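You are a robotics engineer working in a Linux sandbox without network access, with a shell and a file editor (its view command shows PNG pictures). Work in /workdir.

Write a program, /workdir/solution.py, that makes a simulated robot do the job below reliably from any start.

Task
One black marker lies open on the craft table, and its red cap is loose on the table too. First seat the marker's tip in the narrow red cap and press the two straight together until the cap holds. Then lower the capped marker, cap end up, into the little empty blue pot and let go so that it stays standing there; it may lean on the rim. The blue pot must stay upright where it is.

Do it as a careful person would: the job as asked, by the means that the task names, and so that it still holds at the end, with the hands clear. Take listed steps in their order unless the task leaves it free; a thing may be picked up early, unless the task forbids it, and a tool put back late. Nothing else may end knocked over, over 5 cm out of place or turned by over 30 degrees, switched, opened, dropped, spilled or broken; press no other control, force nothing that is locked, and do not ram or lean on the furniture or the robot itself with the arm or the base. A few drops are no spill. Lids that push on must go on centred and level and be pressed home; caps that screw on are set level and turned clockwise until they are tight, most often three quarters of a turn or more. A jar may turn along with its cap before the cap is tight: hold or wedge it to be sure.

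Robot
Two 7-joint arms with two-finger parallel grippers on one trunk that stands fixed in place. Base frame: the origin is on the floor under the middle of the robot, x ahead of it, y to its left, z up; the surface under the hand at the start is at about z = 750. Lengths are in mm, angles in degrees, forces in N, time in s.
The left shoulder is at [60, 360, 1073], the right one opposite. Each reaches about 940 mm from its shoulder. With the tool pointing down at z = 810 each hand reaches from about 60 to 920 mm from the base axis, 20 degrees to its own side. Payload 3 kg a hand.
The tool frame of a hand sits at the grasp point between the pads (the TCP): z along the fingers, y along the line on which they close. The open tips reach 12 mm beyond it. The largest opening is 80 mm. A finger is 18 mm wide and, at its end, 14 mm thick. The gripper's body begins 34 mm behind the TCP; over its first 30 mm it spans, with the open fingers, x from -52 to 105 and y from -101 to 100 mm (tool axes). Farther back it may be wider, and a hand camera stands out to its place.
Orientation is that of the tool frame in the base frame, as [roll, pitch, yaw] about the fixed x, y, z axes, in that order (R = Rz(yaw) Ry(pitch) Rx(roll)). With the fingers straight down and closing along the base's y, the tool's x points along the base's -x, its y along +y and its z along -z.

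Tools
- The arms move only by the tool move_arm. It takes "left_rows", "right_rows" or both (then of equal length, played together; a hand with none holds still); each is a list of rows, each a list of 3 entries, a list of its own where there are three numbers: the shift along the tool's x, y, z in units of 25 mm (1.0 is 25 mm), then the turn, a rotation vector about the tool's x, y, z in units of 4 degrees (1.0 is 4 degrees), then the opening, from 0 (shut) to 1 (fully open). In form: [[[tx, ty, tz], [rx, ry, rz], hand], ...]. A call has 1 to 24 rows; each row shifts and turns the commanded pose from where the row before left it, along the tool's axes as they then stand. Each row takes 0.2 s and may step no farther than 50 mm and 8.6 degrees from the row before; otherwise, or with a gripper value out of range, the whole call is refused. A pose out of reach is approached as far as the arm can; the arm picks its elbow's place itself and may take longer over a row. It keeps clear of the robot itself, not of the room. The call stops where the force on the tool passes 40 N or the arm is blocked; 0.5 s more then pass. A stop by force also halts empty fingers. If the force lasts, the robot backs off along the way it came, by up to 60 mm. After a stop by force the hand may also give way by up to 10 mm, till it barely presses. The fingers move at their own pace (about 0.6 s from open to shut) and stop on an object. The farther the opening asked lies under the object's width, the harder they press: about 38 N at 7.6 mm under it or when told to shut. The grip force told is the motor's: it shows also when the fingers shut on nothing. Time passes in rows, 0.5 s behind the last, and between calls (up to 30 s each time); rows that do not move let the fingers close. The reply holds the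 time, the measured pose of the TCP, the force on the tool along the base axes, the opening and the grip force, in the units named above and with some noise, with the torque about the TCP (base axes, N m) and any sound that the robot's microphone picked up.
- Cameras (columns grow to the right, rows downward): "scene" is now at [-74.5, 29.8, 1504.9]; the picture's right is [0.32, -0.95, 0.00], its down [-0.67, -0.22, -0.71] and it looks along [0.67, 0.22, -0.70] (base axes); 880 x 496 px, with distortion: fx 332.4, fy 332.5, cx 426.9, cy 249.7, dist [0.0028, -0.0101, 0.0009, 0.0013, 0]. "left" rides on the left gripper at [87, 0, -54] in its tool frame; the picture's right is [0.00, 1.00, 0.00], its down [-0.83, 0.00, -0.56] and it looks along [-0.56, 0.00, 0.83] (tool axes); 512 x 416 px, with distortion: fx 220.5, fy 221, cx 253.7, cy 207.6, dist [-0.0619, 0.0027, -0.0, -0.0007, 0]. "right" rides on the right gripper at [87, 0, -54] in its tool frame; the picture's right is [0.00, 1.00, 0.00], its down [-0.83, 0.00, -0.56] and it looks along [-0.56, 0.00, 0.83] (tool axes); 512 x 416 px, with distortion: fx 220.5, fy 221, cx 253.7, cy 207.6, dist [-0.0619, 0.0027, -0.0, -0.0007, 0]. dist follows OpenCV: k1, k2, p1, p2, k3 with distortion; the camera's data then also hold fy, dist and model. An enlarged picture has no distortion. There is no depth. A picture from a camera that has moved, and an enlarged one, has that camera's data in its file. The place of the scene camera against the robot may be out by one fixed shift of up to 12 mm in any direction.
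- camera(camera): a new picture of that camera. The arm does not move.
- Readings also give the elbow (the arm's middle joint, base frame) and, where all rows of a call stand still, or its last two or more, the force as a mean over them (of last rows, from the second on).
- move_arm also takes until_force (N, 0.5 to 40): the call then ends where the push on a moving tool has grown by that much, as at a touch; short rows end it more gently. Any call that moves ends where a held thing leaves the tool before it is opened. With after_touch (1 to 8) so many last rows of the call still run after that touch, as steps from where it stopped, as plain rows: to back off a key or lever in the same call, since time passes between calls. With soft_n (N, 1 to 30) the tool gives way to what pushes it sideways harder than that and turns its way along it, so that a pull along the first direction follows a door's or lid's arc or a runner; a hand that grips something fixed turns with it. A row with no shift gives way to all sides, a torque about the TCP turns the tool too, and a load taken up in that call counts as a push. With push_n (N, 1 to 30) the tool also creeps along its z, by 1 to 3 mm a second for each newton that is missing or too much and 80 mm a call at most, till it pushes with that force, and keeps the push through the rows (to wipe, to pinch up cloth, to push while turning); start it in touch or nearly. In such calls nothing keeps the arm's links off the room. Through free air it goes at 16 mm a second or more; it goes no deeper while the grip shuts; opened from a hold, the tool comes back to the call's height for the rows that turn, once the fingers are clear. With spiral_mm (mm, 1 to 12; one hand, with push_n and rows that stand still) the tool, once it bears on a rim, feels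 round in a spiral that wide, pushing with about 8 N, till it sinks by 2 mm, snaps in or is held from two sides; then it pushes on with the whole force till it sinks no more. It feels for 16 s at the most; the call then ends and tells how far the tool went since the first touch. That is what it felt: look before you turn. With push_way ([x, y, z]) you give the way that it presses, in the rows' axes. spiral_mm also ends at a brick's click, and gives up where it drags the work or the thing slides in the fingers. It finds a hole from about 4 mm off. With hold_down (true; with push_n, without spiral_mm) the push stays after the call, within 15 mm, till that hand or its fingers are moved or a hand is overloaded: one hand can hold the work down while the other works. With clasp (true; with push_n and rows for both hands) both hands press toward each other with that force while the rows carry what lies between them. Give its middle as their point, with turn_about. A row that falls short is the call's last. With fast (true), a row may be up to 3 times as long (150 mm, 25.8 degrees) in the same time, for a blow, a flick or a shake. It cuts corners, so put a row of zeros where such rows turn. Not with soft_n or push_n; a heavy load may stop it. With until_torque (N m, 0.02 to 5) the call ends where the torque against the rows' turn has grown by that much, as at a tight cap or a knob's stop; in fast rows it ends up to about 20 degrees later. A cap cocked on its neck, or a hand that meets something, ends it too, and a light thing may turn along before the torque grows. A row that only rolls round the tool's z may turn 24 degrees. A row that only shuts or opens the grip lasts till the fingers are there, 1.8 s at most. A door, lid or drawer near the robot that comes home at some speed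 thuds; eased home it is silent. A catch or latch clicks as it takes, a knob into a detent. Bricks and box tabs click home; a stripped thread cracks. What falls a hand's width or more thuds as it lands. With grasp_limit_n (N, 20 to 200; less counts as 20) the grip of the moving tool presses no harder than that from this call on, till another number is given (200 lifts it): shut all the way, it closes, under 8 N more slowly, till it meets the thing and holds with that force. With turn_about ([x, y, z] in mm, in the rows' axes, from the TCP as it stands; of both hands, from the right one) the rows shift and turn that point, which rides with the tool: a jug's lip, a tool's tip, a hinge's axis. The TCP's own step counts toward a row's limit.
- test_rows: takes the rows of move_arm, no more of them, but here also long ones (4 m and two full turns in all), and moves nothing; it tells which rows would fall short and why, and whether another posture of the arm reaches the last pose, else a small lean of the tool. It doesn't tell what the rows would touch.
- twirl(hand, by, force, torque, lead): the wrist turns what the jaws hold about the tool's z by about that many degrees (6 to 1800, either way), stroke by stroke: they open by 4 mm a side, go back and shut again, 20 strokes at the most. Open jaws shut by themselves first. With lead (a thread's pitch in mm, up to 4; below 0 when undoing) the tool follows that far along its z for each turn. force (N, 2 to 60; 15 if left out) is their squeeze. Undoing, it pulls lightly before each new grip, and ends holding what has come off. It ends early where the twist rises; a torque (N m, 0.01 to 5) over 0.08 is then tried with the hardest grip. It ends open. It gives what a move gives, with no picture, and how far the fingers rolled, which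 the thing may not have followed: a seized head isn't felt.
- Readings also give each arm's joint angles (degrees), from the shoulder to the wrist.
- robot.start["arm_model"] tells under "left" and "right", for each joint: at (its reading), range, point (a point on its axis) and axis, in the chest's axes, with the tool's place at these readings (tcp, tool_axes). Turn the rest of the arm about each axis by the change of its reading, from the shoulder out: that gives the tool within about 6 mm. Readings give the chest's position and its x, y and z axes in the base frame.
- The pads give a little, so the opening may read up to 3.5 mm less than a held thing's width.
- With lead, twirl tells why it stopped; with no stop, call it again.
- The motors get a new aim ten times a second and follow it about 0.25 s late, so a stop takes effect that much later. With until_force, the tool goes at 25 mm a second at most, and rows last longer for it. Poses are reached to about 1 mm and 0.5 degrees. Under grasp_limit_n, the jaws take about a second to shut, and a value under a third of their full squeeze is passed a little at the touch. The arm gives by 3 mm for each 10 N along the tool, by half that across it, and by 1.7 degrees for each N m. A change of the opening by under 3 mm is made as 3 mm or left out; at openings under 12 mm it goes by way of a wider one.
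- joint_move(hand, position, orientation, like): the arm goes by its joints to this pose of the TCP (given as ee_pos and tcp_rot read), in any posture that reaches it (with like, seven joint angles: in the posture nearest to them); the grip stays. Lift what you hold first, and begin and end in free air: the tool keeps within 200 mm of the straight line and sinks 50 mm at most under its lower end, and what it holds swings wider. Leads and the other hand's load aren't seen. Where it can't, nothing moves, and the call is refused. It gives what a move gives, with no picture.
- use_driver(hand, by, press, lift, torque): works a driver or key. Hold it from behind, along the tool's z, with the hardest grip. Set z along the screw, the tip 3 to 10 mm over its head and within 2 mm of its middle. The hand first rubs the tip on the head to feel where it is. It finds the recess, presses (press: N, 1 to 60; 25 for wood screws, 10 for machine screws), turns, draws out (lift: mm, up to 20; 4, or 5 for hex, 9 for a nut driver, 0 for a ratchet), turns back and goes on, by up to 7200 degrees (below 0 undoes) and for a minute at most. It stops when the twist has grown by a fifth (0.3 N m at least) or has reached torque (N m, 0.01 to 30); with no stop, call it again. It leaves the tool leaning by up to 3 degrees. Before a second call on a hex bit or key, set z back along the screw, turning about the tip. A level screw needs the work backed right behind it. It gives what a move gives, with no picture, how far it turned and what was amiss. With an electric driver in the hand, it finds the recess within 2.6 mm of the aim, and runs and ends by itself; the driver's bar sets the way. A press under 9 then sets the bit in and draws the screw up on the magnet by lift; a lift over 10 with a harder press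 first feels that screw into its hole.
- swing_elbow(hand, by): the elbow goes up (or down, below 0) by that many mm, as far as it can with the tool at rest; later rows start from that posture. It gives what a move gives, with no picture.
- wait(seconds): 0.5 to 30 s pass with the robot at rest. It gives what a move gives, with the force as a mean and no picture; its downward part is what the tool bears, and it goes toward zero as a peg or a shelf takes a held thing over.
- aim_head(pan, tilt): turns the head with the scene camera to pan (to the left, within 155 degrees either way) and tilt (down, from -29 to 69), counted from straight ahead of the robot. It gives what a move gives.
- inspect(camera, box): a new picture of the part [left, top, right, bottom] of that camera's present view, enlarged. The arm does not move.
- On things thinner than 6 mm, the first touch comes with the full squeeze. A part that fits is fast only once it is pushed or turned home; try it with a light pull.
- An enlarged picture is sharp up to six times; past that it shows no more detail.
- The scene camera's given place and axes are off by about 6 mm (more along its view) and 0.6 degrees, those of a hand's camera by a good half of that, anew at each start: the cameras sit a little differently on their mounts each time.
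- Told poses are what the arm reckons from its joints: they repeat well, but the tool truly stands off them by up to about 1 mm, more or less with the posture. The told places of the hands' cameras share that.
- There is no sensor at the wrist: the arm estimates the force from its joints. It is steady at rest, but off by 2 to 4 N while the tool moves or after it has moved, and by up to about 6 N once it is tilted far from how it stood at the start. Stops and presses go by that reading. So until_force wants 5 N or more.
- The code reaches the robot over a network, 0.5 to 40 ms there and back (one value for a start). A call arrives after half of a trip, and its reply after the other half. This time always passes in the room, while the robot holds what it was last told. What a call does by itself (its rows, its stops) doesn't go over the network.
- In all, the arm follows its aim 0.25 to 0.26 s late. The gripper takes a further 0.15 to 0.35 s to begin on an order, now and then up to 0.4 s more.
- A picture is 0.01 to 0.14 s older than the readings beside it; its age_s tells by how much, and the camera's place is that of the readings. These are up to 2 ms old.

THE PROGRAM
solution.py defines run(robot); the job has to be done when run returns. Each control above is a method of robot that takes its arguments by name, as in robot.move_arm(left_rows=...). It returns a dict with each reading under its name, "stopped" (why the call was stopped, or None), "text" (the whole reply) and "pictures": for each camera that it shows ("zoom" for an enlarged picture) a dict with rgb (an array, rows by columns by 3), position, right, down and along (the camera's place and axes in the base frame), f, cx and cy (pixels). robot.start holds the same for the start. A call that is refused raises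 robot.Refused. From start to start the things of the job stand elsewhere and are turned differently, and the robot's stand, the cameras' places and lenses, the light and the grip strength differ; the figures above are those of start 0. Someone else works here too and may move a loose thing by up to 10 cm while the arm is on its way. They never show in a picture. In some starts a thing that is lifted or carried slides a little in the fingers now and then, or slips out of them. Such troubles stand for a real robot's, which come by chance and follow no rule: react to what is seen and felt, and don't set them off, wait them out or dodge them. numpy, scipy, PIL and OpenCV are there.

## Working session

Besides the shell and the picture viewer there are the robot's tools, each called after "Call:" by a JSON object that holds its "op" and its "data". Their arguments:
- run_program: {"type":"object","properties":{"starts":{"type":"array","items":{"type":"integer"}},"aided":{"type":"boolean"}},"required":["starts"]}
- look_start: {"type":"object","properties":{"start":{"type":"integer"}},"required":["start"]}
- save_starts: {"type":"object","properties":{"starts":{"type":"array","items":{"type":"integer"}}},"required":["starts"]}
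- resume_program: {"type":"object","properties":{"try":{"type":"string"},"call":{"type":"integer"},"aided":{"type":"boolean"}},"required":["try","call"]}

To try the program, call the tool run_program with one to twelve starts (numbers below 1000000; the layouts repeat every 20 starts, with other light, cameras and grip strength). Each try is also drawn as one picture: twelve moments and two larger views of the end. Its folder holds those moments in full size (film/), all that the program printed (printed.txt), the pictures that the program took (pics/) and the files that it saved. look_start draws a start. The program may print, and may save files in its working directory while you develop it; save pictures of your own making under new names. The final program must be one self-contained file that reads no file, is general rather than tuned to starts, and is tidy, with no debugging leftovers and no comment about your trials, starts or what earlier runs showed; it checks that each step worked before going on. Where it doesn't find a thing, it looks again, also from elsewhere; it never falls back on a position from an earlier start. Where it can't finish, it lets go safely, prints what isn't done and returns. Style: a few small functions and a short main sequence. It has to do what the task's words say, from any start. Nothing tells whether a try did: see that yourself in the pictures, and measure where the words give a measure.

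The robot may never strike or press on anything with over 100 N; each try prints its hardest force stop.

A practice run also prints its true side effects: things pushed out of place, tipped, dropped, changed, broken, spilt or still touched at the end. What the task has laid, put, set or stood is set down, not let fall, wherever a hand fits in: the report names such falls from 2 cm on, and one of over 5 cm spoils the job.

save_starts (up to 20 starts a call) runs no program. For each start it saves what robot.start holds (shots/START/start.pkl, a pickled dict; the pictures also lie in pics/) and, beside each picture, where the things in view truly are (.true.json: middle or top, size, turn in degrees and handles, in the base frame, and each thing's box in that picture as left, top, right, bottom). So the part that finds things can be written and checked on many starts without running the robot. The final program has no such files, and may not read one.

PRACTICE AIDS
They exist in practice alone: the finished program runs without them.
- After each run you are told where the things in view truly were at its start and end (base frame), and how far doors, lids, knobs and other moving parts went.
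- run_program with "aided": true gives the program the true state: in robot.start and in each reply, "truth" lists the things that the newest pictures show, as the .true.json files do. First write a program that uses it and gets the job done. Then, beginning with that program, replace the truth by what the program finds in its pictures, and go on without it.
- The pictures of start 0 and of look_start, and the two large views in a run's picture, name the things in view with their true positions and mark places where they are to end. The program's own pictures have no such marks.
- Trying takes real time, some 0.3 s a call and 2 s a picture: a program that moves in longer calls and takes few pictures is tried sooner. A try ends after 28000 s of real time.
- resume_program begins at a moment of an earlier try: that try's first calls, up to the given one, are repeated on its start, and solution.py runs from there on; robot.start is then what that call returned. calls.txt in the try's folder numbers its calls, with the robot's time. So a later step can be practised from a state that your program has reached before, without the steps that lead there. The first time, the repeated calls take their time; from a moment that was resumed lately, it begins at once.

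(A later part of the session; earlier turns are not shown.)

```bash
cd /workdir; cat dev/main.py
```

```text
"""Cap the open marker and stand it in the blue pot.

The right hand takes the cap and the left hand the marker. The left holds the marker
upright, the right presses the cap on and then carries the marker by it into the pot.
Lengths are in mm, angles in degrees, forces in N. An attitude is (heading, roll, tilt):
the heading is the direction of the tool's camera side, and tilt raises that side.
"""

from itertools import combinations
from types import SimpleNamespace

import cv2
import numpy as np
from scipy.ndimage import gaussian_filter1d
from scipy.optimize import least_squares
from scipy.spatial.transform import Rotation

TABLE = 750.0
TRAVEL = TABLE + 150                    # height of the TCP between places
CARRY = TABLE + 185                     # the same with the marker hanging from the hand
MARKER_LENGTH, MARKER_RADIUS, FELT_LENGTH = 114.0, 6.1, 10.0
CAP_LENGTH, CAP_RADIUS, CAP_DEPTH = 40.0, 7.0, 30.0
POT_HEIGHT, POT_RADIUS, POT_FOOT_RADIUS, POT_FLOOR = 40.0, 23.5, 15.0, 3.0
HANG = MARKER_LENGTH - CAP_DEPTH         # from the mouth of the fitted cap to the marker's tail
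LEAN, TAIL_TRAVEL = 30.0, 10.0          # how a marker comes to rest in the pot, very nearly
FINGER_REACH = 12.0                     # the fingertips lie this far beyond the TCP
SITE = np.array([490.0, 10.0, TABLE + 100])     # where the left hand holds the marker up
UP = np.array([0.0, 0.0, 1.0])
NEUTRAL, SIDEWAYS = (180, 0, 0), (270, 0, 90)
FLIP = np.diag([1.0, -1.0, -1.0])
ATTEMPTS = 12


class Trouble(Exception):
    """A step did not work out."""


class Missed(Trouble):
    """A thing is not in the hand that should hold it."""


class OutOfReach(Trouble):
    """The hand cannot get to the place, or cannot see the thing from anywhere."""


def unit(vector):
    return vector / np.linalg.norm(vector)


def at_height(point, z):
    return np.array([point[0], point[1], z])


def bearing(vector):
    return np.degrees(np.arctan2(vector[1], vector[0]))


def tool_axes(attitude):
    heading, roll, tilt = attitude
    return (Rotation.from_euler("z", heading, degrees=True).as_matrix() @ FLIP
            @ Rotation.from_euler("XY", [roll, tilt], degrees=True).as_matrix())


# ---------------------------------------------------------------- the arms

class Hand:
    """An arm with its gripper and its camera. `readings` is shared by both hands."""

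    def __init__(self, robot, readings, side, home, easy_heading, lookouts):
        self.robot, self.readings, self.side = robot, readings, side
        self.home, self.easy_heading, self.lookouts = np.array(home), easy_heading, lookouts
        self.heading = NEUTRAL[0]       # counted on through whole turns of the wrist
        self.opening = 1.0
        self.load = None                # the held item, with its open end and direction in the tool frame
        self.mount_error = np.zeros(6)  # the camera's shift and turn, tool frame
        self.lens = self.to_tool(robot.start["pictures"][side])

    @property
    def position(self):
        return np.array(self.readings[self.side + "_ee_pos"], float)

    @property
    def axes(self):
        return Rotation.from_euler("xyz", self.readings[self.side + "_tcp_rot"], degrees=True).as_matrix()

    def attitude(self, axes=None):
        axes = self.axes if axes is None else axes
        heading, roll, tilt = Rotation.from_matrix(axes @ FLIP).as_euler("ZXY", degrees=True)
        return np.array([self.heading + (heading - self.heading + 180) % 360 - 180, roll, -tilt])

    def headings(self, *directions):
        """The wrist settings that give one of these directions, the easiest first."""
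        turns = [d % 360 + whole for d in directions for whole in (-360, 0, 360)]
        return sorted((t for t in turns if abs(t - self.easy_heading) < 220),
                      key=lambda t: abs(t - self.easy_heading))

    def rows(self, path, step, turn):
        position, attitude, axes = self.position, self.attitude(), self.axes
        rows = []
        for goal, goal_attitude in path:
            shift, swing = goal - position, goal_attitude - attitude
            count = int(max(np.linalg.norm(shift) / step, np.linalg.norm(swing) / turn)) + 1
            for done in range(1, count + 1):
                next_axes = tool_axes(attitude + swing * done / count)
                rotation = Rotation.from_matrix(axes.T @ next_axes).as_rotvec(degrees=True)
                rows.append([list(axes.T @ shift / count / 25), list(rotation / 4), self.opening])
                axes = next_axes
            position, attitude = goal, np.array(goal_attitude, float)
        return rows

    def play(self, rows, **options):
        """Runs the rows and tells whether something stopped them."""
        for first in range(0, len(rows), 24):
            reply = self.robot.move_arm(**{self.side + "_rows": rows[first:first + 24]}, **options)
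            self.readings.clear()
            self.readings.update(reply)
            self.heading, stopped = self.attitude()[0], reply["stopped"]
            if "left the tool" in str(stopped) or (self.load and not self.holds()):
                raise Missed("a thing has slipped out of the fingers")
            if stopped:
                return True
        return False

    def move(self, *path, step=35):
        """Goes through the (position, attitude) pairs in free air and comes to rest."""
        if self.play(self.rows(path, step, 7.5) + [[[0, 0, 0], [0, 0, 0], self.opening]]):
            raise Trouble(f"the {self.side} hand was stopped: {self.readings['stopped']}")
        if np.linalg.norm(self.position - path[-1][0]) > 8:
            raise OutOfReach(f"the {self.side} hand fell short of its goal")

    def shift(self, vector, step=20):
        self.move((self.position + vector, self.attitude()), step=step)

    def feel(self, vector, force):
        """Shifts slowly, till something pushes back with that force. Tells whether it did."""
        step = max(2.0, np.linalg.norm(vector) / 23)
        return self.play(self.rows([(self.position + vector, self.attitude())], step, 7.5), until_force=force)

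    def choose(self, paths):
        """The first of the paths that the arm can follow."""
        for path in paths:
            if "short" not in self.robot.test_rows(**{self.side + "_rows": self.rows(path, 120, 30)})["text"]:
                return path
        raise OutOfReach(f"the place is out of the {self.side} hand's reach")

    def set_opening(self, width):
        self.load, self.opening = None, width / 80
        self.play([[[0, 0, 0], [0, 0, 0], self.opening]])

    def holds(self):
        return self.opening == 0 and 8 < self.readings[self.side + "_width"] < 21

    def grasp(self, item, end, direction):
        """Shuts on the item, whose open end lies at `end` and points along `direction`."""
        self.set_opening(0)
        if not self.holds():
            raise Missed(f"the {self.side} hand has missed the {item.name}")
        self.load = SimpleNamespace(item=item)
        self.note_load(end, direction)
        self.load.end[1] = self.load.direction[1] = 0       # the pads centre it

    def note_load(self, end, direction):
        self.load.end, self.load.direction = self.axes.T @ (end - self.position), self.axes.T @ direction

    def load_line(self):
        if not (self.load and self.holds()):
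            raise Missed("a thing has slipped out of the fingers")
        return self.position + self.axes @ self.load.end, self.axes @ self.load.direction

    def holds_from_behind(self):
        return bool(self.load) and self.load.direction[2] > 0.5

    def to_tool(self, picture):
        turned = {name: self.axes.T @ picture[name] for name in ("right", "down", "along")}
        return {**picture, **turned, "position": self.axes.T @ (picture["position"] - self.position)}

    def look(self, points=None):
        """A picture with the camera's true place in it, enlarged about the points if any."""
        if points is None:
            picture = self.robot.camera(camera=self.side)["pictures"][self.side]
        else:
            pixels = project(self.lens, (np.array(points) - self.position) @ self.axes)
            size = np.array(self.lens["rgb"].shape[1::-1])
            low = np.clip(pixels.min(0) - 20, 0, size - 40)
            high = np.clip(pixels.max(0) + 20, 40, size)
            box = [int(edge) for edge in (*low, *high)]
            picture = self.robot.inspect(camera=self.side, box=box)["pictures"]["zoom"]
        return remount({**picture, "tool": self.axes}, self.mount_error)

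    def put_camera_over(self, point, headings):
        lens = self.lens["position"]
        self.move(*self.choose([(at_height(point - tool_axes((h, 0, 0)) @ lens, TRAVEL), (h, 0, 0))]
                               for h in headings))

    def park(self):
        """Rises clear of whatever the hand was at, and goes out of the other's way."""
        height = CARRY if self.holds_from_behind() else TRAVEL
        attitude = SIDEWAYS if self.load and self.attitude()[2] > 80 else NEUTRAL
        if np.linalg.norm((self.position - self.home)[:2]) > 10:
            self.move((at_height(self.position, max(self.position[2] + 50, height)), self.attitude()), step=20)
        self.move((at_height(self.home, height), attitude))


# ---------------------------------------------------------------- pictures

def project(picture, points):
    rays = points - picture["position"]
    depth = np.maximum(rays @ picture["along"], 1.0)
    x, y = rays @ picture["right"] / depth, rays @ picture["down"] / depth
    k1, k2, p1, p2, _ = picture.get("dist", np.zeros(5))
    r2 = np.minimum(x * x + y * y, 4.0)
    radial = 1 + k1 * r2 + k2 * r2 * r2
    u = x * radial + 2 * p1 * x * y + p2 * (r2 + 2 * x * x)
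    v = y * radial + 2 * p2 * x * y + p1 * (r2 + 2 * y * y)
    return np.stack([picture["cx"] + picture["f"] * u, picture["cy"] + picture.get("fy", picture["f"]) * v], -1)


def in_view(picture, points):
    pixels = project(picture, points)
    return ((pixels > 1) & (pixels < np.array(picture["rgb"].shape[1::-1]) - 2)).all(-1)


def sample(picture, points):
    """The picture's colours at a two-dimensional grid of points in the room."""
    smooth = cv2.GaussianBlur(picture["rgb"].astype(np.float32), (0, 0), 0.7)
    pixels = project(picture, points).astype(np.float32)
    return cv2.remap(smooth, pixels, None, cv2.INTER_LINEAR, borderMode=cv2.BORDER_REPLICATE)


def remount(picture, error):
    tool = picture["tool"]
    turn = Rotation.from_rotvec(tool @ error[3:], degrees=True)
    turned = {name: turn.apply(picture[name]) for name in ("right", "down", "along")}
    return {**picture, **turned, "position": picture["position"] + tool @ error[:3]}


def top_view(picture, centre, half, z, cells=500):
    """The picture laid flat on the level z, as far as it shows that level ahead of the fingers."""
    ticks = np.linspace(-half, half, cells)
    points = np.stack(np.broadcast_arrays(centre[0] + ticks[:, None], centre[1] + ticks, float(z)), -1)
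    rays = (points - picture["position"]) @ picture["tool"]
    seen = in_view(picture, points) & (-rays[..., 0] < 1.05 * rays[..., 2])
    rgb = sample(picture, points)
    cloth = np.median(rgb[seen], 0) if seen.any() else np.ones(3)
    red, green, blue = np.moveaxis(rgb / cloth, -1, 0)
    view = SimpleNamespace(
        points=points, seen=seen, cell=ticks[1] - ticks[0], grey=green, glow=seen * (red + 0.05) / (green + 0.05),
        red=seen & (red > 2.2 * green + 0.05),
        blue=seen & (blue > 1.5 * red + 0.02),
        black=seen & (np.maximum(red, green) < 0.22) & (blue < 1.5 * red + 0.04),
        plain=seen & (green > 0.2) & (abs(red - green) < 0.25 * green) & (abs(blue - green) < 0.35 * green))
    view.red |= morph(view, view.red, cv2.MORPH_CLOSE, 3) & (view.glow > 1.2)      # glare makes red pale
    return view


def morph(view, mask, operation, radius):
    size = 2 * int(round(radius / view.cell)) + 1
    disc = cv2.getStructuringElement(cv2.MORPH_ELLIPSE, (size, size))
    return cv2.morphologyEx(mask.astype(np.uint8), operation, disc) > 0


def blobs(view, mask, lengths, widths):
    """The patches of that size which lie wholly in view and on the cloth, the most apart first."""
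    count, labels, stats, _ = cv2.connectedComponentsWithStats(mask.astype(np.uint8))
    found = []
    for label in range(1, count):
        if stats[label, cv2.CC_STAT_AREA] * view.cell ** 2 < 0.5 * lengths[0] * widths[0]:
            continue
        patch = labels == label
        points = view.points[patch]
        centre = points.mean(0)
        axes = np.linalg.eigh(np.cov(points.T))[1].T[:0:-1]
        low, high = np.percentile((points - centre) @ axes.T, [0.5, 99.5], axis=0)
        length, width = high - low
        if lengths[0] < length < lengths[1] and widths[0] < width < widths[1]:
            near = morph(view, patch, cv2.MORPH_DILATE, 3)
            apart = view.plain[morph(view, near, cv2.MORPH_DILATE, 8) & ~near].mean()
            if apart > 0.55 and view.seen[near].all():
                found.append(SimpleNamespace(patch=patch, centre=centre + axes[0] * (low[0] + high[0]) / 2,
                                             axis=axes[0], length=length, apart=apart))
    return sorted(found, key=lambda blob: -blob.apart)


def calibrate(hand):
    """Finds the camera's mounting error, by which pictures of the cloth from four poses disagree."""
    pictures, maps = [], []
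    for x, y, lift, heading in ((0, 70, 250, 180), (0, -70, 220, 180), (40, 0, 170, 135), (40, 0, 170, 225)):
        hand.move((at_height(hand.home + [x, y, 0], TABLE + lift), (heading, 0, 0)), step=45)
        pictures.append(hand.look())
        view = top_view(pictures[-1], hand.home + [60, 0, 0], 250, TABLE)
        shade = np.log(view.grey + 0.05)
        pattern = np.clip(128 + 250 * (shade - cv2.GaussianBlur(shade, (0, 0), 12)), 0, 255)
        maps.append((pattern.astype(np.uint8), morph(view, view.seen, cv2.MORPH_ERODE, 15)))
    matches = []
    for a, b in combinations(range(len(maps)), 2):
        shared = (maps[a][1] & maps[b][1]).astype(np.uint8)
        corners = cv2.goodFeaturesToTrack(maps[a][0], 200, 0.02, 10, mask=shared)
        if corners is not None:
            tracked = cv2.calcOpticalFlowPyrLK(maps[a][0], maps[b][0], corners, None, maxLevel=2)[0]
            back = cv2.calcOpticalFlowPyrLK(maps[b][0], maps[a][0], tracked, None, maxLevel=2)[0]
            sure = (np.linalg.norm(back - corners, axis=2) < 0.5) & (np.linalg.norm(tracked - corners, axis=2) < 15)
            cells = [np.pad(c[sure][:, ::-1], ((0, 0), (0, 1))) for c in (corners, tracked)]
            matches.append([(pictures[i], view.points[0, 0] + c * view.cell) for i, c in zip((a, b), cells)])

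    def on_table(picture, points, error):
        eye = remount(picture, error)["position"]
        rays = Rotation.from_rotvec(picture["tool"] @ error[3:], degrees=True).apply(points - picture["position"])
        return eye + rays * (TABLE - eye[2]) / rays[:, 2:]
< truncated lines 309-464 >
..., near - eye))
    along, across = np.linspace(-0.5, 0.5, 30), np.arange(-200, 201) * cell
    points = (near + far) / 2 + along[:, None, None] * (far - near) + across[:, None] * side
    edges = gaussian_filter1d(shade(sample(picture, points)), 3, axis=1, order=1) * in_view(picture, points)
    best = (0.0,)
    for lean in leans * np.linalg.norm(far - near):
        rise = np.mean([np.interp(across + lean * a, across, row, 0, 0) for a, row in zip(along, edges)], 0)
        for width in (2 * radius / cell * np.linspace(0.88, 1.12, 13)).astype(int):
            pair = np.sqrt(np.maximum(rise[:-width], 0) * np.maximum(-rise[width:], 0))
            best = max(best, (pair.max(), across[pair.argmax()] + width * cell / 2, lean))
    if best[0] < 0.004:
        raise Trouble("a held thing does not show where it should")
    _, offset, lean = best
    return unit(np.cross(near + (offset - lean / 2) * side - eye, far + (offset + lean / 2) * side - eye))


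def rod_line(hand, pictures, shade, span, radius):
    """The held rod's end and direction, corrected sideways by both cameras, within `span` of that end.

    The pads keep the rod square to their closing line, so only the other hand's camera can see it lean.
    """
    end, direction = hand.load_line()
    for _ in range(2):
        near, far = (end - direction * distance for distance in span)
        normals, levels = [], []
        for side, picture in pictures.items():
            leans = np.zeros(1) if side == hand.side else np.arange(-0.3, 0.3, 0.004)
            normals.append(sight_plane(picture, shade, near, far, radius, leans))
            levels.append(normals[-1] @ picture["position"])
        crossing = unit(np.cross(*normals))
        if abs(crossing @ direction) < 0.9:
            raise Trouble("the two cameras disagree about a held thing")
        direction = crossing * np.sign(crossing @ direction)
        end = np.linalg.solve([*normals, direction], [*levels, direction @ end])
    return end, direction


def dip_along(picture, shade, point, direction, lanes):
    """How far from the point, along a rod, the shade falls most steeply."""
    side = unit(np.cross(direction, point - picture["position"]))
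    run = np.arange(-16, 16, 0.2)
    strip = sample(picture, point + run[:, None, None] * direction + np.array(lanes)[:, None] * side)
    return run[gaussian_filter1d(shade(strip).mean(1), 3, order=1).argmin()]


def measure_marker(left, pictures, capped=False):
    tip, direction = rod_line(left, pictures, darkness, (33, 66), MARKER_RADIUS)
    black_end = tip - direction * (CAP_DEPTH if capped else FELT_LENGTH)
    slide = dip_along(pictures["left"], darkness, black_end, direction, (-0.7, 0, 0.7))
    left.note_load(tip + slide * direction, direction)


def measure_cap(right, pictures):
    mouth, direction = rod_line(right, pictures, redness, (1, 15), CAP_RADIUS)
    slide = dip_along(pictures["left"], redness, mouth, direction, (-5, -4, 4, 5))
    right.note_load(mouth + slide * direction, direction)


def look_from_both(left, right, *more):
    tip, direction = left.load_line()
    points = [tip + 20 * direction, tip - 70 * direction, *more]
    return {hand.side: hand.look(points) for hand in (left, right)}


def wears_cap(left):
    """Whether the cap sits on the held marker."""
    tip, direction = left.load_line()
    run, across = np.arange(4, 30.0), np.arange(-14, 14.0)
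    rgb = sample(left.look(), tip - run[:, None, None] * direction + across[:, None] * left.axes[:, 1])
    return (rgb[..., 0] > 3 * rgb[..., 1] + 10).sum() > 140


def measure_hanging(right):
    """Corrects the lean of the hanging marker by the edge of its red tail plug, where that shows."""
    mouth, direction = right.load_line()
    tail = mouth + direction * HANG
    view = top_view(right.look(square(tail, 30, tail[2])), tail, 30, tail[2], 200)
    glow = cv2.GaussianBlur(view.glow, (0, 0), 0.8 / view.cell)
    edge = view.points[glow > (1 + glow.max()) / 2]
    if glow.max() > 1.15 and np.ptp(edge, axis=0).max() < 2.5 * MARKER_RADIUS:
        top = mouth - direction * CAP_LENGTH
        direction = unit(edge.mean(0) - 0.5 * MARKER_RADIUS * right.axes[:, 0] - top)
        right.note_load(top + direction * CAP_LENGTH, direction)


def pot_surrounds_marker(right, pot):
    view = top_view(right.look(square(pot, 40, pot[2])), pot, 40, pot[2], 160)
    return view.blue[np.linalg.norm(view.points - pot, axis=2) < POT_RADIUS - 4].mean() > 0.4


def stands_in_pot(right, pot):
    """Whether the cap shows from two sides at one place, as high as it is when the marker stands in the pot."""
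    places = []
    for side in (-45, 45):
        right.move((at_height(pot + [0, side, 0], CARRY + 15), NEUTRAL))
        view = top_view(right.look(), pot, 90, TABLE + 95, 180)
        red = view.points[view.red]
        if len(red) * view.cell ** 2 < 100:
            return False
        places.append(np.median(red, 0))
    return np.linalg.norm(places[0] - places[1]) < 15 and np.linalg.norm((places[0] - pot)[:2]) < 70


# ---------------------------------------------------------------- the steps

def pick(hand, item):
    """Finds the item and takes it from above, with the fingertips just off the table if it lies."""
    seen = find(hand, item)
    path = hand.choose([(at_height(seen.grip, z), (heading, 0, 0)) for z in (TRAVEL, TABLE + 60, TABLE + 15)]
                       for heading in hand.headings(*seen.headings))
    hand.set_opening(34)
    hand.move(*path[:2])
    hand.move(path[1])
    lies = seen.grip[2] < TABLE + FINGER_REACH
    goal = at_height(seen.grip, TABLE + FINGER_REACH + 5) if lies else seen.grip
    if hand.feel(goal - hand.position, 7):
        raise Missed("something is in the way of the fingers")
    if lies and hand.feel(-13 * UP, 5):
        hand.shift(0.7 * UP)
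    hand.grasp(item, seen.end, seen.direction)
    hand.shift((TABLE + 100 - hand.position[2]) * UP)
    item.place = None


def put_down(hand, job):
    """Lowers the load onto a free spot that both hands reach, and lets go."""
    item = hand.load.item
    taken = [other.place for other in (job.marker, job.cap, job.pot) if other.place is not None]
    spot = max((SITE + [0, y, 0] for y in (0, -110, 110, 200)),
               key=lambda spot: min([150, *(np.linalg.norm((spot - place)[:2]) for place in taken)]))
    hangs = job.capped and hand.holds_from_behind()
    attitude = (90, 0, 65) if hangs else (hand.easy_heading, 0, 0)
    hand.move((at_height(spot, CARRY if hangs else TRAVEL), attitude), (spot, attitude))
    hand.feel((TABLE - hand.position[2]) * UP, 5)
    hand.set_opening(34)
    item.place = spot
    hand.park()


def fetch(hand, helper, item, job):
    """Picks the item up. If the hand cannot get at it, the helper brings it nearer first."""
    try:
        pick(hand, item)
    except OutOfReach:
        hand.park()
        if helper.load:
            put_down(helper, job)
        pick(helper, item)
        put_down(helper, job)
        pick(hand, item)


def hold_up(left):
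    """Holds the marker upright, tip up, where the right hand can work on it."""
    if left.attitude()[2] < 80:
        left.move((SITE + [0, 220, 20], NEUTRAL), (SITE + [0, 150, 0], SIDEWAYS))
    left.move((SITE, SIDEWAYS))


def pose_for(hand, grip, end, direction, attitude):
    """The pose, near that attitude, which brings the end and direction of a grip to those given."""
    axes = tool_axes(attitude)
    axes = Rotation.align_vectors([direction], [axes @ grip.direction])[0].as_matrix() @ axes
    turned = hand.attitude(axes)
    turned[0] = attitude[0] + (turned[0] - attitude[0] + 180) % 360 - 180
    return end - axes @ grip.end, turned


def line_up(left, right):
    """Brings the cap over the felt tip, straight in line with the marker."""
    attitude = NEUTRAL if right.holds_from_behind() else (200, 0, -90)
    hold_up(left)
    beside = pose_for(right, right.load, left.load_line()[0] + [0, -55, 0], -UP, attitude)
    right.move((beside[0] + [0, -60, 0], beside[1]), beside)
    for slack in (1, 1, 1, 1.5, 2, 2.5):
        mouth, cap_direction = right.load_line()
        pictures = look_from_both(left, right, mouth, mouth - 25 * cap_direction)
        measure_marker(left, pictures)
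        measure_cap(right, pictures)
        (tip, direction), (mouth, cap_direction) = left.load_line(), right.load_line()
        aside = np.linalg.norm(np.cross(mouth - tip, direction))
        if aside < slack and np.linalg.norm(np.cross(cap_direction, direction)) < np.radians(2 * slack):
            return
        clear, entered = (pose_for(right, right.load, tip + gap * direction, -direction, attitude) for gap in (9, -5))
        if aside > 3:
            right.move((at_height(right.position, clear[0][2]), right.attitude()), clear, step=12)
        right.play(right.rows([entered], 3, 2), until_force=6)
    raise Trouble("the cap does not line up with the marker")


def press_on(left, right):
    """Slides the cap over the tip, then presses harder and harder till it snaps home."""
    def left_to_go():
        (tip, direction), (mouth, _) = left.load_line(), right.load_line()
        return (mouth - tip) @ direction + CAP_DEPTH

    down = -left.load_line()[1]
    right.feel(down * (left_to_go() + 8), 7)
    if abs(left_to_go()) > 6:
        raise Trouble("the cap does not slide on")
    for force in (21, 27, 33):
        if "snap" not in str(right.readings.get("heard")):
            right.feel(down * (force + 3), force)
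    if "snap" not in str(right.readings.get("heard")):
        raise Trouble("the cap does not snap home")


def take_over(left, right, cap, heading):
    """Takes the cap, which sits on the marker in the left hand, by its top."""
    tip = left.load_line()[0]
    right.set_opening(40)
    right.move((at_height(right.position, tip[2] + 60), right.attitude()),
               (tip + [0, -120, 60], NEUTRAL), (tip + 40 * UP, NEUTRAL))
    measure_marker(left, look_from_both(left, right), capped=True)
    tip, direction = left.load_line()
    mouth = tip - CAP_DEPTH * direction
    grip = SimpleNamespace(end=(CAP_LENGTH - 8) * UP, direction=UP)
    above = pose_for(right, grip, mouth + 30 * direction, -direction, (heading, 0, 0))
    right.move(above)
    right.move(above)
    if right.feel(-30 * direction, 7):
        raise Missed("something is in the way of the fingers")
    right.grasp(cap, mouth, -direction)


def cap_marker(left, right, job):
    """Ends with the cap fast on the marker and the right hand holding it by the top."""
    if not left.load:
        fetch(left, right, job.marker, job)
    if wears_cap(left):
        hold_up(left)
        take_over(left, right, job.cap, 180)
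    else:
        job.capped = False
        if not right.load:
            left.park()
            fetch(right, left, job.cap, job)
            right.move((SITE + [0, -110, 80], NEUTRAL))
        line_up(left, right)
    if not job.capped:
        press_on(left, right)
        job.capped = True
    if not right.holds_from_behind():
        take_over(left, right, job.cap, 290)


def hand_over(left, right):
    left.set_opening(45)
    left.shift(-110 * left.axes[:, 2], step=30)
    right.move((at_height(right.position, CARRY), NEUTRAL))
    left.park()


def leaning_path(right, foot, lean):
    """Poses that lean the marker over to the pot's rim, while its tail crosses to the opposite wall."""
    path = []
    for share, lift in [(share, 4) for share in np.linspace(0, 1, 7)] + [(1, 1)]:
        attitude = (180, 0, share * lean)
        direction = tool_axes(attitude)[:, 2]
        tail = foot + lift * UP + [-share * np.sign(lean) * TAIL_TRAVEL, 0, 0]
        path.append(pose_for(right, right.load, tail - HANG * direction, direction, attitude))
    return path


def lower_into_pot(right, job):
    """Lowers the hanging marker onto the pot's floor, leans it on the rim, and lets go.

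    Left to topple onto the rim by itself, it could knock the light pot over.
    """
    pot = find(right, job.pot).centre
    measure_hanging(right)
    above = pose_for(right, right.load, pot + (HANG + 10) * UP, -UP, NEUTRAL)
    right.move((at_height(above[0], CARRY), above[1]), above, step=15)
    if right.feel(-(POT_HEIGHT - POT_FLOOR) * UP, 6) or not pot_surrounds_marker(right, pot):
        raise Trouble("the marker does not go into the pot")
    if not right.feel(-24 * UP, 5):
        raise Trouble("the marker does not reach the floor of the pot")
    foot = at_height(pot, right.load_line()[0][2] - HANG)
    right.move(*right.choose(leaning_path(right, foot, lean) for lean in (-LEAN, LEAN)), step=5)
    right.set_opening(50)
    right.shift(-70 * right.axes[:, 2])


def attempt(left, right, job):
    """Does what is left of the job, from wherever things are."""
    if job.pot.place is None:
        find(right, job.pot)
    if job.capped and not (left.load or right.load) and stands_in_pot(right, job.pot.place):
        return
    if not (job.capped and right.holds_from_behind()):
        right.park()
        cap_marker(left, right, job)
    if left.load:
        hand_over(left, right)
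    lower_into_pot(right, job)
    if not stands_in_pot(right, job.pot.place):
        raise Missed("the marker does not stand in the pot")


def withdraw(left, right, job, start_afresh):
    """Brings both hands into the clear. To start afresh, they set down what they hold."""
    for hand in (right, left):
        if not hand.holds():
            hand.load = None
    if job.capped and left.load and right.load:
        right.set_opening(40)
    for hand in (right, left):
        hand.park()
    for hand in (right, left):
        if hand.load and start_afresh:
            put_down(hand, job)


def run(robot):
    readings = dict(robot.start)
    left = Hand(robot, readings, "left", (450, 430, 0), 115,
                ((430, 120, 1000), (520, 250, 1000), (520, -50, 1000), (330, 50, 1050)))
    right = Hand(robot, readings, "right", (480, -240, 0), 235,
                 ((500, -240, 1050), (460, 60, 1000), (620, -300, 1000), (560, 0, 1050), (350, -350, 1000)))
    job = SimpleNamespace(
        marker=SimpleNamespace(name="marker", spot=barrel_blobs, study=study_marker, place=None),
        cap=SimpleNamespace(name="cap", spot=cap_blobs, study=study_cap, place=None),
        pot=SimpleNamespace(name="blue pot", spot=pot_blobs, study=study_pot, place=None),
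        capped=False)
    calibrate(left)
    calibrate(right)
    trouble = None
    for _ in range(ATTEMPTS):
        try:
            if trouble:
                withdraw(left, right, job, not isinstance(trouble, Missed))
            attempt(left, right, job)
            print("The capped marker stands in the blue pot.")
            return
        except (Trouble, robot.Refused) as error:
            trouble = error
            print(f"Trouble: {trouble}.")
    withdraw(left, right, job, True)
    print("Not done: the marker is not in the pot" + ("." if job.capped else " and its cap is not on."))
```

```bash
cd /workdir; sed -n 305,468p dev/main.py
```

```text
    def on_table(picture, points, error):
        eye = remount(picture, error)["position"]
        rays = Rotation.from_rotvec(picture["tool"] @ error[3:], degrees=True).apply(points - picture["position"])
        return eye + rays * (TABLE - eye[2]) / rays[:, 2:]

    def misfit(error):
        gaps = [(on_table(*first, error) - on_table(*second, error)).ravel() for first, second in matches]
        return np.concatenate([*gaps, error * [0.1, 0.1, 0.1, 1, 1, 1]])

    rough = least_squares(misfit, np.zeros(6), loss="soft_l1").x
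    hand.mount_error = least_squares(misfit, rough, loss="cauchy", f_scale=0.5).x


# ---------------------------------------------------------------- things on the table

def cap_blobs(picture, centre, half):
    view = top_view(picture, centre, half, TABLE + 14)
    return blobs(view, view.red, (14, 75), (9, 30))


def barrel_blobs(picture, centre, half):
    view = top_view(picture, centre, half, TABLE + MARKER_RADIUS)
    return blobs(view, morph(view, view.black, cv2.MORPH_CLOSE, 2), (65, 115), (7, 24))


def pot_blobs(picture, centre, half):
    view = top_view(picture, centre, half, TABLE + POT_HEIGHT - 8)
    return blobs(view, morph(view, view.blue, cv2.MORPH_CLOSE, 8), (36, 80), (30, 60))


def square(centre, half, z):
    return [at_height(centre + half * np.array([a, b, 0]), z) for a in (-1, 1) for b in (-1, 1)]


def standing_cap(picture, centre):
    """The cap's round top, to be gripped on either side of its clip."""
    view = top_view(picture, centre, 45, TABLE + CAP_LENGTH, 360)
    for top in blobs(view, morph(view, view.red, cv2.MORPH_OPEN, 4.5), (11, 24), (11, 22)):
        clip = view.red & morph(view, top.patch, cv2.MORPH_DILATE, 5) & ~morph(view, top.patch, cv2.MORPH_DILATE, 1.2)
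        turn = bearing(view.points[clip].mean(0) - top.centre) if clip.any() else 180
        return SimpleNamespace(centre=top.centre, end=at_height(top.centre, TABLE), direction=-UP,
                               grip=top.centre - 8 * UP, headings=(turn, turn + 180))
    return None


def end_brightness(hand, end, direction):
    """How bright an end face of the lying cap is against its side. The open mouth is dark."""
    turn = bearing(direction)
    hand.put_camera_over(end + 140 * direction, hand.headings(turn - 50, turn, turn + 50))
    picture = hand.look(square(end, 25, end[2]))
    run = np.linspace(-5, 5, 21)[:, None, None]
    patch = end + run.swapaxes(0, 1) * 0.7 * np.cross(UP, direction)
    face = sample(picture, patch + run * UP)
    side = sample(picture, patch + CAP_RADIUS * UP + (run - 10) * direction)
    red = face[..., 0] > 2 * face[..., 1]
    return np.percentile(face[red, 0], 25) / np.median(side[..., 0]) if red.any() else 0


def study_cap(hand, centre):
    """Looks at the cap from straight above, and at both its ends if it lies."""
    hand.put_camera_over(centre, (180, 140, 220, 100, 260))
    picture = hand.look(square(centre, 35, TABLE + 20))
    view = top_view(picture, centre, 45, TABLE + CAP_RADIUS, 360)
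    for body in blobs(view, view.red, (CAP_LENGTH - 5, CAP_LENGTH + 6), (11, 22)):
        direction = min((body.axis, -body.axis),
                        key=lambda way: end_brightness(hand, body.centre + way * CAP_LENGTH / 2, way))
        return SimpleNamespace(centre=body.centre, end=body.centre + direction * CAP_LENGTH / 2, direction=direction,
                               grip=body.centre - 9 * direction, headings=(bearing(direction),))
    return standing_cap(picture, centre)


def study_marker(hand, centre):
    """Finds the lying marker's red tail plug, and at its other end the felt tip or the cap."""
    hand.move(*hand.choose([(at_height(centre, TRAVEL), (h, 0, 0))] for h in (180, 140, 220)))
    picture = hand.look(square(centre, 75, TABLE))
    view = top_view(picture, centre, 100, TABLE + MARKER_RADIUS)
    for barrel in barrel_blobs(picture, centre, 100):
        offsets = view.points - barrel.centre
        along, across = offsets @ barrel.axis, offsets @ np.cross(UP, barrel.axis)
        beyond = abs(along) - barrel.length / 2
        ends = [view.red & (along * sign > 0) & (beyond > -6) & (beyond < 24) & (abs(across) < 8) for sign in (1, -1)]
        areas = [end.sum() * view.cell ** 2 for end in ends]
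        if min(areas) < 6:
            continue
        capped = barrel.length < 88
        if capped and max(areas) < 200:
            continue
        widths = [across[end].std() for end in ends]
        front = np.argmax(areas) if capped else np.argmin(widths)
        direction = barrel.axis * (1, -1)[front]
        tail = barrel.centre - direction * (barrel.length / 2 + 5)
        return SimpleNamespace(centre=barrel.centre, end=tail + MARKER_LENGTH * direction, direction=direction,
                               grip=tail + 27 * direction, headings=(bearing(direction),))
    return None


def pot_in(picture, centre):
    """The middle of the pot's rim, from the outline of an upright pot fitted to the blue patch."""
    def outline(points):
        moments = cv2.moments(cv2.convexHull(points[:, :2].astype(np.float32)))
        return np.array([moments["m10"], moments["m01"], 0]) / moments["m00"], moments["m00"]

    view = top_view(picture, centre, 70, TABLE + POT_HEIGHT, 280)
    turn = np.linspace(0, 2 * np.pi, 36)
    ring = np.stack([np.cos(turn), np.sin(turn), 0 * turn], 1)
    eye = picture["position"]
    for blob in blobs(view, morph(view, view.blue, cv2.MORPH_CLOSE, 9), (38, 66), (36, 56)):
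        foot = at_height(blob.centre, TABLE) + POT_FOOT_RADIUS * ring - eye
        foot = eye + foot * (1 + POT_HEIGHT / foot[:, 2:])
        model, model_area = outline(np.vstack([blob.centre + POT_RADIUS * ring, foot]))
        patch, patch_area = outline(view.points[blob.patch])
        if 0.65 < patch_area / model_area < 1.25:
            return SimpleNamespace(centre=blob.centre + patch - model)
    return None


def study_pot(hand, centre):
    """Looks at the pot from beside its middle, so that a hanging marker does not hide it."""
    hand.move((at_height(centre + [0, 45, 0], CARRY), NEUTRAL))
    return pot_in(hand.look(square(centre, 55, TABLE + 30)), centre)


def guesses(hand, item):
    """Where the item was last, then the likely patches from one lookout after another."""
    if item.place is not None:
        yield item.place
    for lookout in hand.lookouts * 2:
        hand.move((np.array(lookout), NEUTRAL))
        for blob in item.spot(hand.look(), hand.position, 450)[:3]:
            yield blob.centre


def find(hand, item):
    """Looks closely at each guess, till the item shows where it is looked for."""
    for centre in guesses(hand, item):
        for _ in range(3):
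            item.place, sighting = None, item.study(hand, centre)
            if sighting is None:
                break
            item.place = sighting.centre
            if np.linalg.norm((sighting.centre - centre)[:2]) < 8:
                return sighting
            centre = sighting.centre
    raise OutOfReach(f"the {item.name} is nowhere to be seen")


# ---------------------------------------------------------------- things in the hands

def redness(rgb):
    return (rgb[..., 0] - rgb[..., 1]) / (rgb[..., 0] + rgb[..., 1] + 20)


def darkness(rgb):
    return -np.log(rgb[..., 0] + 8) / 3


def sight_plane(picture, shade, near, far, radius, leans):
    """The normal of the plane through the camera and a rod that is expected to run from near to far."""
    cell, eye = 0.1, picture["position"]
    side = unit(np.cross(far - near, near - eye))
    along, across = np.linspace(-0.5, 0.5, 30), np.arange(-200, 201) * cell
    points = (near + far) / 2 + along[:, None, None] * (far - near) + across[:, None] * side
    edges = gaussian_filter1d(shade(sample(picture, points)), 3, axis=1, order=1) * in_view(picture, points)
    best = (0.0,)
```

```bash
cd /workdir; cat dev/debug.py dev/faults.py dev/build.sh dev/lg.sh dev/sl.sh dev/kin.py dev/exp.py; sh dev/lg.sh 017_start14 | tail -40
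```

```text
# ---- development hooks
import pickle as _pk, functools as _ft, traceback as _tb
np.set_printoptions(precision=1, suppress=True, linewidth=200)
_L = open("log.txt", "w"); _T = {}; _N = [0]; _P = []
def _log(*a): print(*a, file=_L, flush=True)
def _truth(): return " ".join(f"{k.split()[-1]}{[int(x) for x in v['centre']]}y{v['yaw']:.0f}t{v['tilt']}" for k, v in _T.items())
_print = print
def print(*a, **k):
    _print(*a, **k)
    if not k: _print("PRINT", *a, file=_L, flush=True)
class _Spy:
    def __init__(s, r): s._r = r; s.start = r.start; s.Refused = r.Refused
    def __getattr__(s, n):
        f = getattr(s._r, n)
        def g(**k):
            r = f(**k); _N[0] += 1
            for t in r.get("truth", []):
                if t["name"] in ("red marker", "red marker cap", "painted mini pot"):
                    o = _T.get(t["name"])
                    if o and o["centre"][2] < 775 and t["centre"][2] < 775 and np.linalg.norm(np.subtract(o["centre"], t["centre"])[:2]) > 3: _log("  !! MOVED", f"#{_N[0]}", t["name"], o["centre"], o["yaw"], "->", t["centre"], t["yaw"])
                    _T[t["name"]] = t
            if n == "move_arm":
                h = "left" if "left_rows" in k else "right"
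                _log(f"  #{_N[0]} t{r['time']} {h[0]} n{len(k[h+'_rows'])} uf{k.get('until_force','')}", r[h+"_ee_pos"], r[h+"_tcp_rot"], "F", r[h+"_contact_force"], "w", r["left_width"], r["right_width"], "g", r[h+"_grip_force"], "q", np.round(r[h+"_joint angles"]).astype(int), r.get("heard", ""), (r["stopped"] or "")[:75])
            elif n == "test_rows" and "short" in r["text"]: _log("  test", r["text"][:170])
            return r
        return g
_POTS = [(624,-182),(503,-348),(634,-211),(722,-227),(739,-186),(656,-245),(680,-288),(494,-414),(489,-145),(491,-238),(597,-270),(580,-126),(607,-198),(701,-167),(494,-168),(501,-251),(655,-370),(506,-378),(568,-263),(407,-377)]
_H = {}; _C = {}
_init = Hand.__init__
def _dbg_init(self, *a): _init(self, *a); _H[self.side] = self
Hand.__init__ = _dbg_init
def _fault(at):
    if "painted mini pot" not in _T: return
    if "L" not in _C: _C["L"] = int(np.argmin(np.linalg.norm(np.array(_POTS) - _T["painted mini pot"]["centre"][:2], axis=1)))
    _C[at] = _C.get(at, 0) + 1
    for when, nth, side, what in FAULTS.get(_C["L"], ()):
        if when == at and nth == _C[at]:
            h = _H[side]; _log("  PRINT FAULT", at, side, what)
            if what == "drop":
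                for o in (0.45, 0): h.robot.move_arm(**{side + "_rows": [[[0, 0, 0], [0, 0, 0], o]]})
                r = h.robot.move_arm(**{side + "_rows": [[[0, 0, 0], [0, 0, 0], 0]]}); h.readings.update(r)
            elif what[0] == "tilt":
                h.move((h.position + [0, what[3], 0], (what[1], 0, what[2])))
                for o in (0.45, 0, 0): r = h.robot.move_arm(**{side + "_rows": [[[0, 0, 0], [0, 0, 0], o]]})
                h.readings.update(r)
            elif what == "toss":
                h.robot.move_arm(**{side + "_rows": [[[0, 0.5 * s, 0], [0, 0, 0], o] for s, o in ((1, 0), (1, 0.45), (1, 0.45), (1, 0.45), (-2, 0.45), (-2, 0.45))]})
                r = h.robot.move_arm(**{side + "_rows": [[[0, 0, 0], [0, 0, 0], 0]]}); h.readings.update(r)
            else:
                R = Rotation.from_euler("y", what[2], degrees=True)
                h.load.end = R.apply(h.load.end) + [what[0], 0, what[1]]; h.load.direction = R.apply(h.load.direction)
def _wrap(name, show):
    f = globals().get(name)
    if f is None: return
    @_ft.wraps(f)
    def g(*a, **k):
        _log(">", name)
        _fault(">" + name)
        out = f(*a, **k); _log("<", name, show(a, out)); _fault("<" + name); return out
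    globals()[name] = g
_thing = lambda a, o: (o and {k: v for k, v in vars(o).items() if k in ("centre", "direction")}, _truth())
for _n in ("study_cap", "study_marker", "study_pot"): _wrap(_n, _thing)
_wrap("calibrate", lambda a, o: a[0].mount_error.round(2).tolist())
for _n in ("measure_marker", "measure_cap", "measure_hanging"): _wrap(_n, lambda a, o: (a[0].load.end, (a[0].load.direction * 57.3), "base", a[0].load_line()[0], a[0].load_line()[1] * 57.3, _truth()))
for _n in ("pick", "put_down", "hold_up", "line_up", "press_on", "take_over", "hand_over", "lower_into_pot", "wears_cap", "end_brightness", "pot_surrounds_marker", "stands_in_pot", "withdraw"): _wrap(_n, lambda a, o: (o, _truth()))
_look = Hand.look
def _dbg_look(self, points=None):
    p = _look(self, points); _P.append(dict(p, n=_N[0], side=self.side, tcp=self.position, load=self.load and (self.load.end, self.load.direction), truth=dict(_T), pts=points)); _log(f"  pic #{_N[0]} [{len(_P)-1}]", self.side); return p
Hand.look = _dbg_look
_run = run
def run(robot):
    try: _run(_Spy(robot))
    except Exception: _log(_tb.format_exc()); print(_tb.format_exc()[-300:])
    finally: _pk.dump(_P, open("pics.pkl", "wb"))

FAULTS = {
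 12: [(">line_up", 1, "right", ("tilt", 180, 50, 80))],
 13: [(">line_up", 1, "right", ("tilt", 260, -50, 60))],
 14: [(">line_up", 1, "right", (3, -3, 8)), ("<hold_up", 1, "left", (4, 3, -7)), (">measure_hanging", 1, "right", (0, 0, 7))],
}
cd /workdir; if [ "$1" = clean ]; then cp dev/main.py solution.py; elif [ "$1" = faults ]; then cat dev/main.py dev/faults.py dev/debug.py > solution.py; else (cat dev/main.py; echo "FAULTS = {}"; cat dev/debug.py) > solution.py; fi; python3 -m py_compile solution.py
# short log: only step results; lg.sh runprefix [full]
for d in /workdir/runs/$1*; do echo "== $(basename $d)"; if [ -n "$2" ]; then cut -c1-${3:-230} $d/log.txt | grep -v '^>' ; else grep -E '^<|PRINT|MOVED|Error|thud|pop|left the|  test' $d/log.txt | sed -E 's/array//g; s/np\.(True|False)_/\1/g; s/ +/ /g' | cut -c1-230; fi; done
sh /workdir/dev/lg.sh $1 | grep -vE 'calibrate|measure_|hold_up|surround' | sed -E "s/pot\[[^]]*\][^ ]* //; s/\(\{'centre': //; s/'direction'://; s/\(None, //; s/[()']//g; s/marker\[/m[/; s/, /,/g" | cut -c1-${2:-150}
import pickle, numpy as np
from scipy.spatial.transform import Rotation as Rot
from scipy.optimize import least_squares
d=pickle.load(open('/workdir/shots/0/start.pkl','rb'))
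M=d['arm_model']; CH=np.array([0,0,1073.])
def fk(h,q,pts=False):
    m=M[h]; R=np.eye(3); t=np.zeros(3); P=[]
    for i in range(7):
        a=np.array(m['axis'][i]);p=np.array(m['point'][i])
        P.append(R@p+t+CH)
        Ri=Rot.from_rotvec(a/np.linalg.norm(a)*np.radians(q[i]-m['at'][i])).as_matrix()
        t=t+R@(p-Ri@p); R=R@Ri
    out=(R@np.array(m['tcp'])+t+CH, R@np.array(m['tool_axes']).T)
    return out+(np.array(P),) if pts else out
def ik(h,p,R,q0):
    rg=np.array(M[h]['range']);q0=np.clip(q0,rg[:,0]+1,rg[:,1]-1)
    def f(q):
        a,B=fk(h,q)
        return np.r_[a-p,300*Rot.from_matrix(B.T@R).as_rotvec(),0.01*(q-q0)]
    s=least_squares(f,q0,bounds=(rg[:,0],rg[:,1]))
    return s.x,np.linalg.norm(s.fun[:6])
def track(h,poses,q=None,n=8):
    q=np.array(M[h]['at']) if q is None else q
    p,R=fk(h,q);worst=0
    for p1,R1 in poses:
        rv=Rot.from_matrix(R.T@R1).as_rotvec()
        for k in range(1,n+1):
            q,e=ik(h,p+(p1-p)*k/n,R@Rot.from_rotvec(rv*k/n).as_matrix(),q);worst=max(worst,e)
        p,R=p1,R1
    rg=np.array(M[h]['range'])
    return q,worst,np.min(np.minimum(q-rg[:,0],rg[:,1]-q))
def frame(z,x):
    z=np.array(z,float);z/=np.linalg.norm(z);x=np.array(x,float);x-=z*(x@z);x/=np.linalg.norm(x)
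    return np.c_[x,np.cross(z,x),z]

def run(robot):
    readings = dict(robot.start)
    import pickle
    st = dict(robot.start); st["pictures"] = {"right": robot.camera(camera="right")["pictures"]["right"]}
    robot.start["pictures"] = st["pictures"]
    right = Hand(robot, readings, "right", (480, -240, 0), 235, ())
    right.set_opening(80)
    c = np.array([CX, CY, 757.]); axis = np.array(AX)
    P = []
    h = right.headings(bearing(axis) + 90, bearing(axis) - 90)[0]
    for s in (-150, 150):
        right.move((at_height(c + s * axis, TRAVEL), (h, 0, 0)))
        P.append(right.look(square(c, 25, 757)))
    for h in right.headings(bearing(axis), bearing(axis) + 180)[:2]:
        right.move((at_height(c + 80 * tool_axes((h, 0, 0))[:, 0], TRAVEL), (h, 0, 0)))
        P.append(right.look(square(c, 25, 757)))
    pickle.dump(P, open("pics.pkl", "wb"))
== 017_start14
< calibrate [-1.58, 0.78, 1.01, 0.05, -0.19, 0.25]
< calibrate [3.83, -1.72, -1.01, -0.06, -0.13, -0.29]
< study_pot ({'centre': ([ 495.8, -166.7, 790. ])}, 'marker[420, 57, 756]y180t90 pot[494, -168, 770]y-54t0 cap[418, 150, 770]y180t0')
< study_marker ({'centre': ([419.1, 55.2, 756.1]), 'direction': ([0., 1., 0.])}, 'marker[420, 57, 756]y180t90 pot[494, -168, 770]y-54t0 cap[418, 150, 770]y180t0')
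< pick (None, 'marker[419, 58, 842]y179t90 pot[494, -168, 770]y-54t0 cap[418, 150, 770]y180t0')
< wears_cap (False, 'marker[419, 58, 842]y179t90 pot[494, -168, 770]y-54t0 cap[418, 150, 770]y180t0')
< study_cap ({'centre': ([419.9, 151.6, 790. ]), 'direction': ([-0., -0., -1.])}, 'marker[421, 430, 890]y-90t90 pot[494, -168, 770]y-54t0 cap[418, 150, 770]y180t0')
< pick (None, 'marker[422, 430, 890]y-90t90 pot[494, -168, 770]y-54t0 cap[418, 151, 837]y-180t1')
 PRINT FAULT >line_up right (3, -3, 8)
< hold_up (None, 'marker[489, 0, 877]y8t0 pot[494, -168, 770]y-54t0 cap[486, -100, 919]y180t1')
 PRINT FAULT <hold_up left (4, 3, -7)
< measure_marker (([82.7, 1.1, 7.5]), ([57.3, 0.1, -0.1]), 'base', ([488.1, 2.5, 932.6]), ([-0.2, 0.2, 57.3]), 'marker[489, 1, 877]y8t0 pot[494, -168, 770]y-54t0 cap[493, -69, 958]y180t8')
< measure_cap (([ 1.3, 1.5, 32.4]), ([-0.4, 0.2, 57.3]), 'base', ([496.4, -66.4, 937.7]), ([ 7.8, 0.3, -56.8]), 'marker[489, 1, 877]y8t0 pot[494, -168, 770]y-54t0 cap[493, -69, 958]y180t8')
< measure_marker (([82.9, 1.1, 6.7]), ([57.3, 0.1, -0.1]), 'base', ([488. , 3.1, 932.8]), ([-0.2, 0.2, 57.3]), 'marker[489, 1, 877]y8t0 pot[494, -168, 770]y-54t0 cap[487, 1, 948]y180t0')
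< measure_cap (([ 1.1, 1.6, 33. ]), ([-0.4, 0.2, 57.3]), 'base', ([488.4, 2.7, 927.3]), ([ 0.4, -0.2, -57.3]), 'marker[489, 1, 877]y8t0 pot[494, -168, 770]y-54t0 cap[487, 1, 948]y180t0')
< line_up (None, 'marker[489, 1, 877]y8t0 pot[494, -168, 770]y-54t0 cap[487, 1, 948]y180t0')
< press_on (None, 'marker[489, 1, 871]y8t0 pot[494, -168, 770]y-54t0 cap[488, 1, 918]y180t0')
< hand_over (None, 'marker[488, 0, 876]y8t1 pot[494, -168, 770]y-54t0 cap[487, 0, 923]y-180t1')
< study_pot ({'centre': ([ 495.5, -166.4, 790. ])}, 'marker[494, -123, 876]y8t0 pot[494, -168, 770]y-54t0 cap[492, -123, 923]y180t0')
 PRINT FAULT >measure_hanging right (0, 0, 7)
< measure_hanging (([ 0.5, 1.7, 32.9]), ([ 0.1, 0.3, 57.3]), 'base', ([ 494.4, -120.4, 902.5]), ([ -0.3, 0.3, -57.3]), 'marker[494, -123, 876]y8t0 pot[494, -168, 770]y-54t0 cap[492, -123, 923]y180t0')
< pot_surrounds_marker (True, 'marker[496, -169, 822]y9t0 pot[494, -168, 770]y-54t0 cap[494, -168, 869]y-180t0')
< lower_into_pot (None, 'marker[474, -169, 802]y9t33 pot[496, -169, 770]y-54t0 cap[447, -169, 841]y179t33')
PRINT Trouble: the right hand fell short of its goal.
PRINT Trouble: the right hand fell short of its goal.
PRINT Trouble: the right hand fell short of its goal.
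PRINT Trouble: the right hand fell short of its goal.
PRINT Trouble: the right hand fell short of its goal.
PRINT Trouble: the right hand fell short of its goal.
PRINT Trouble: the right hand fell short of its goal.
PRINT Trouble: the right hand fell short of its goal.
PRINT Trouble: the right hand fell short of its goal.
PRINT Trouble: the right hand fell short of its goal.
PRINT Trouble: the right hand fell short of its goal.
PRINT Trouble: the right hand fell short of its goal.
<run_path>.OutOfReach: the right hand fell short of its goal
PRINT elf.attitude()), step=20)
<run_path>.OutOfReach: the right hand fell short of its goal
```

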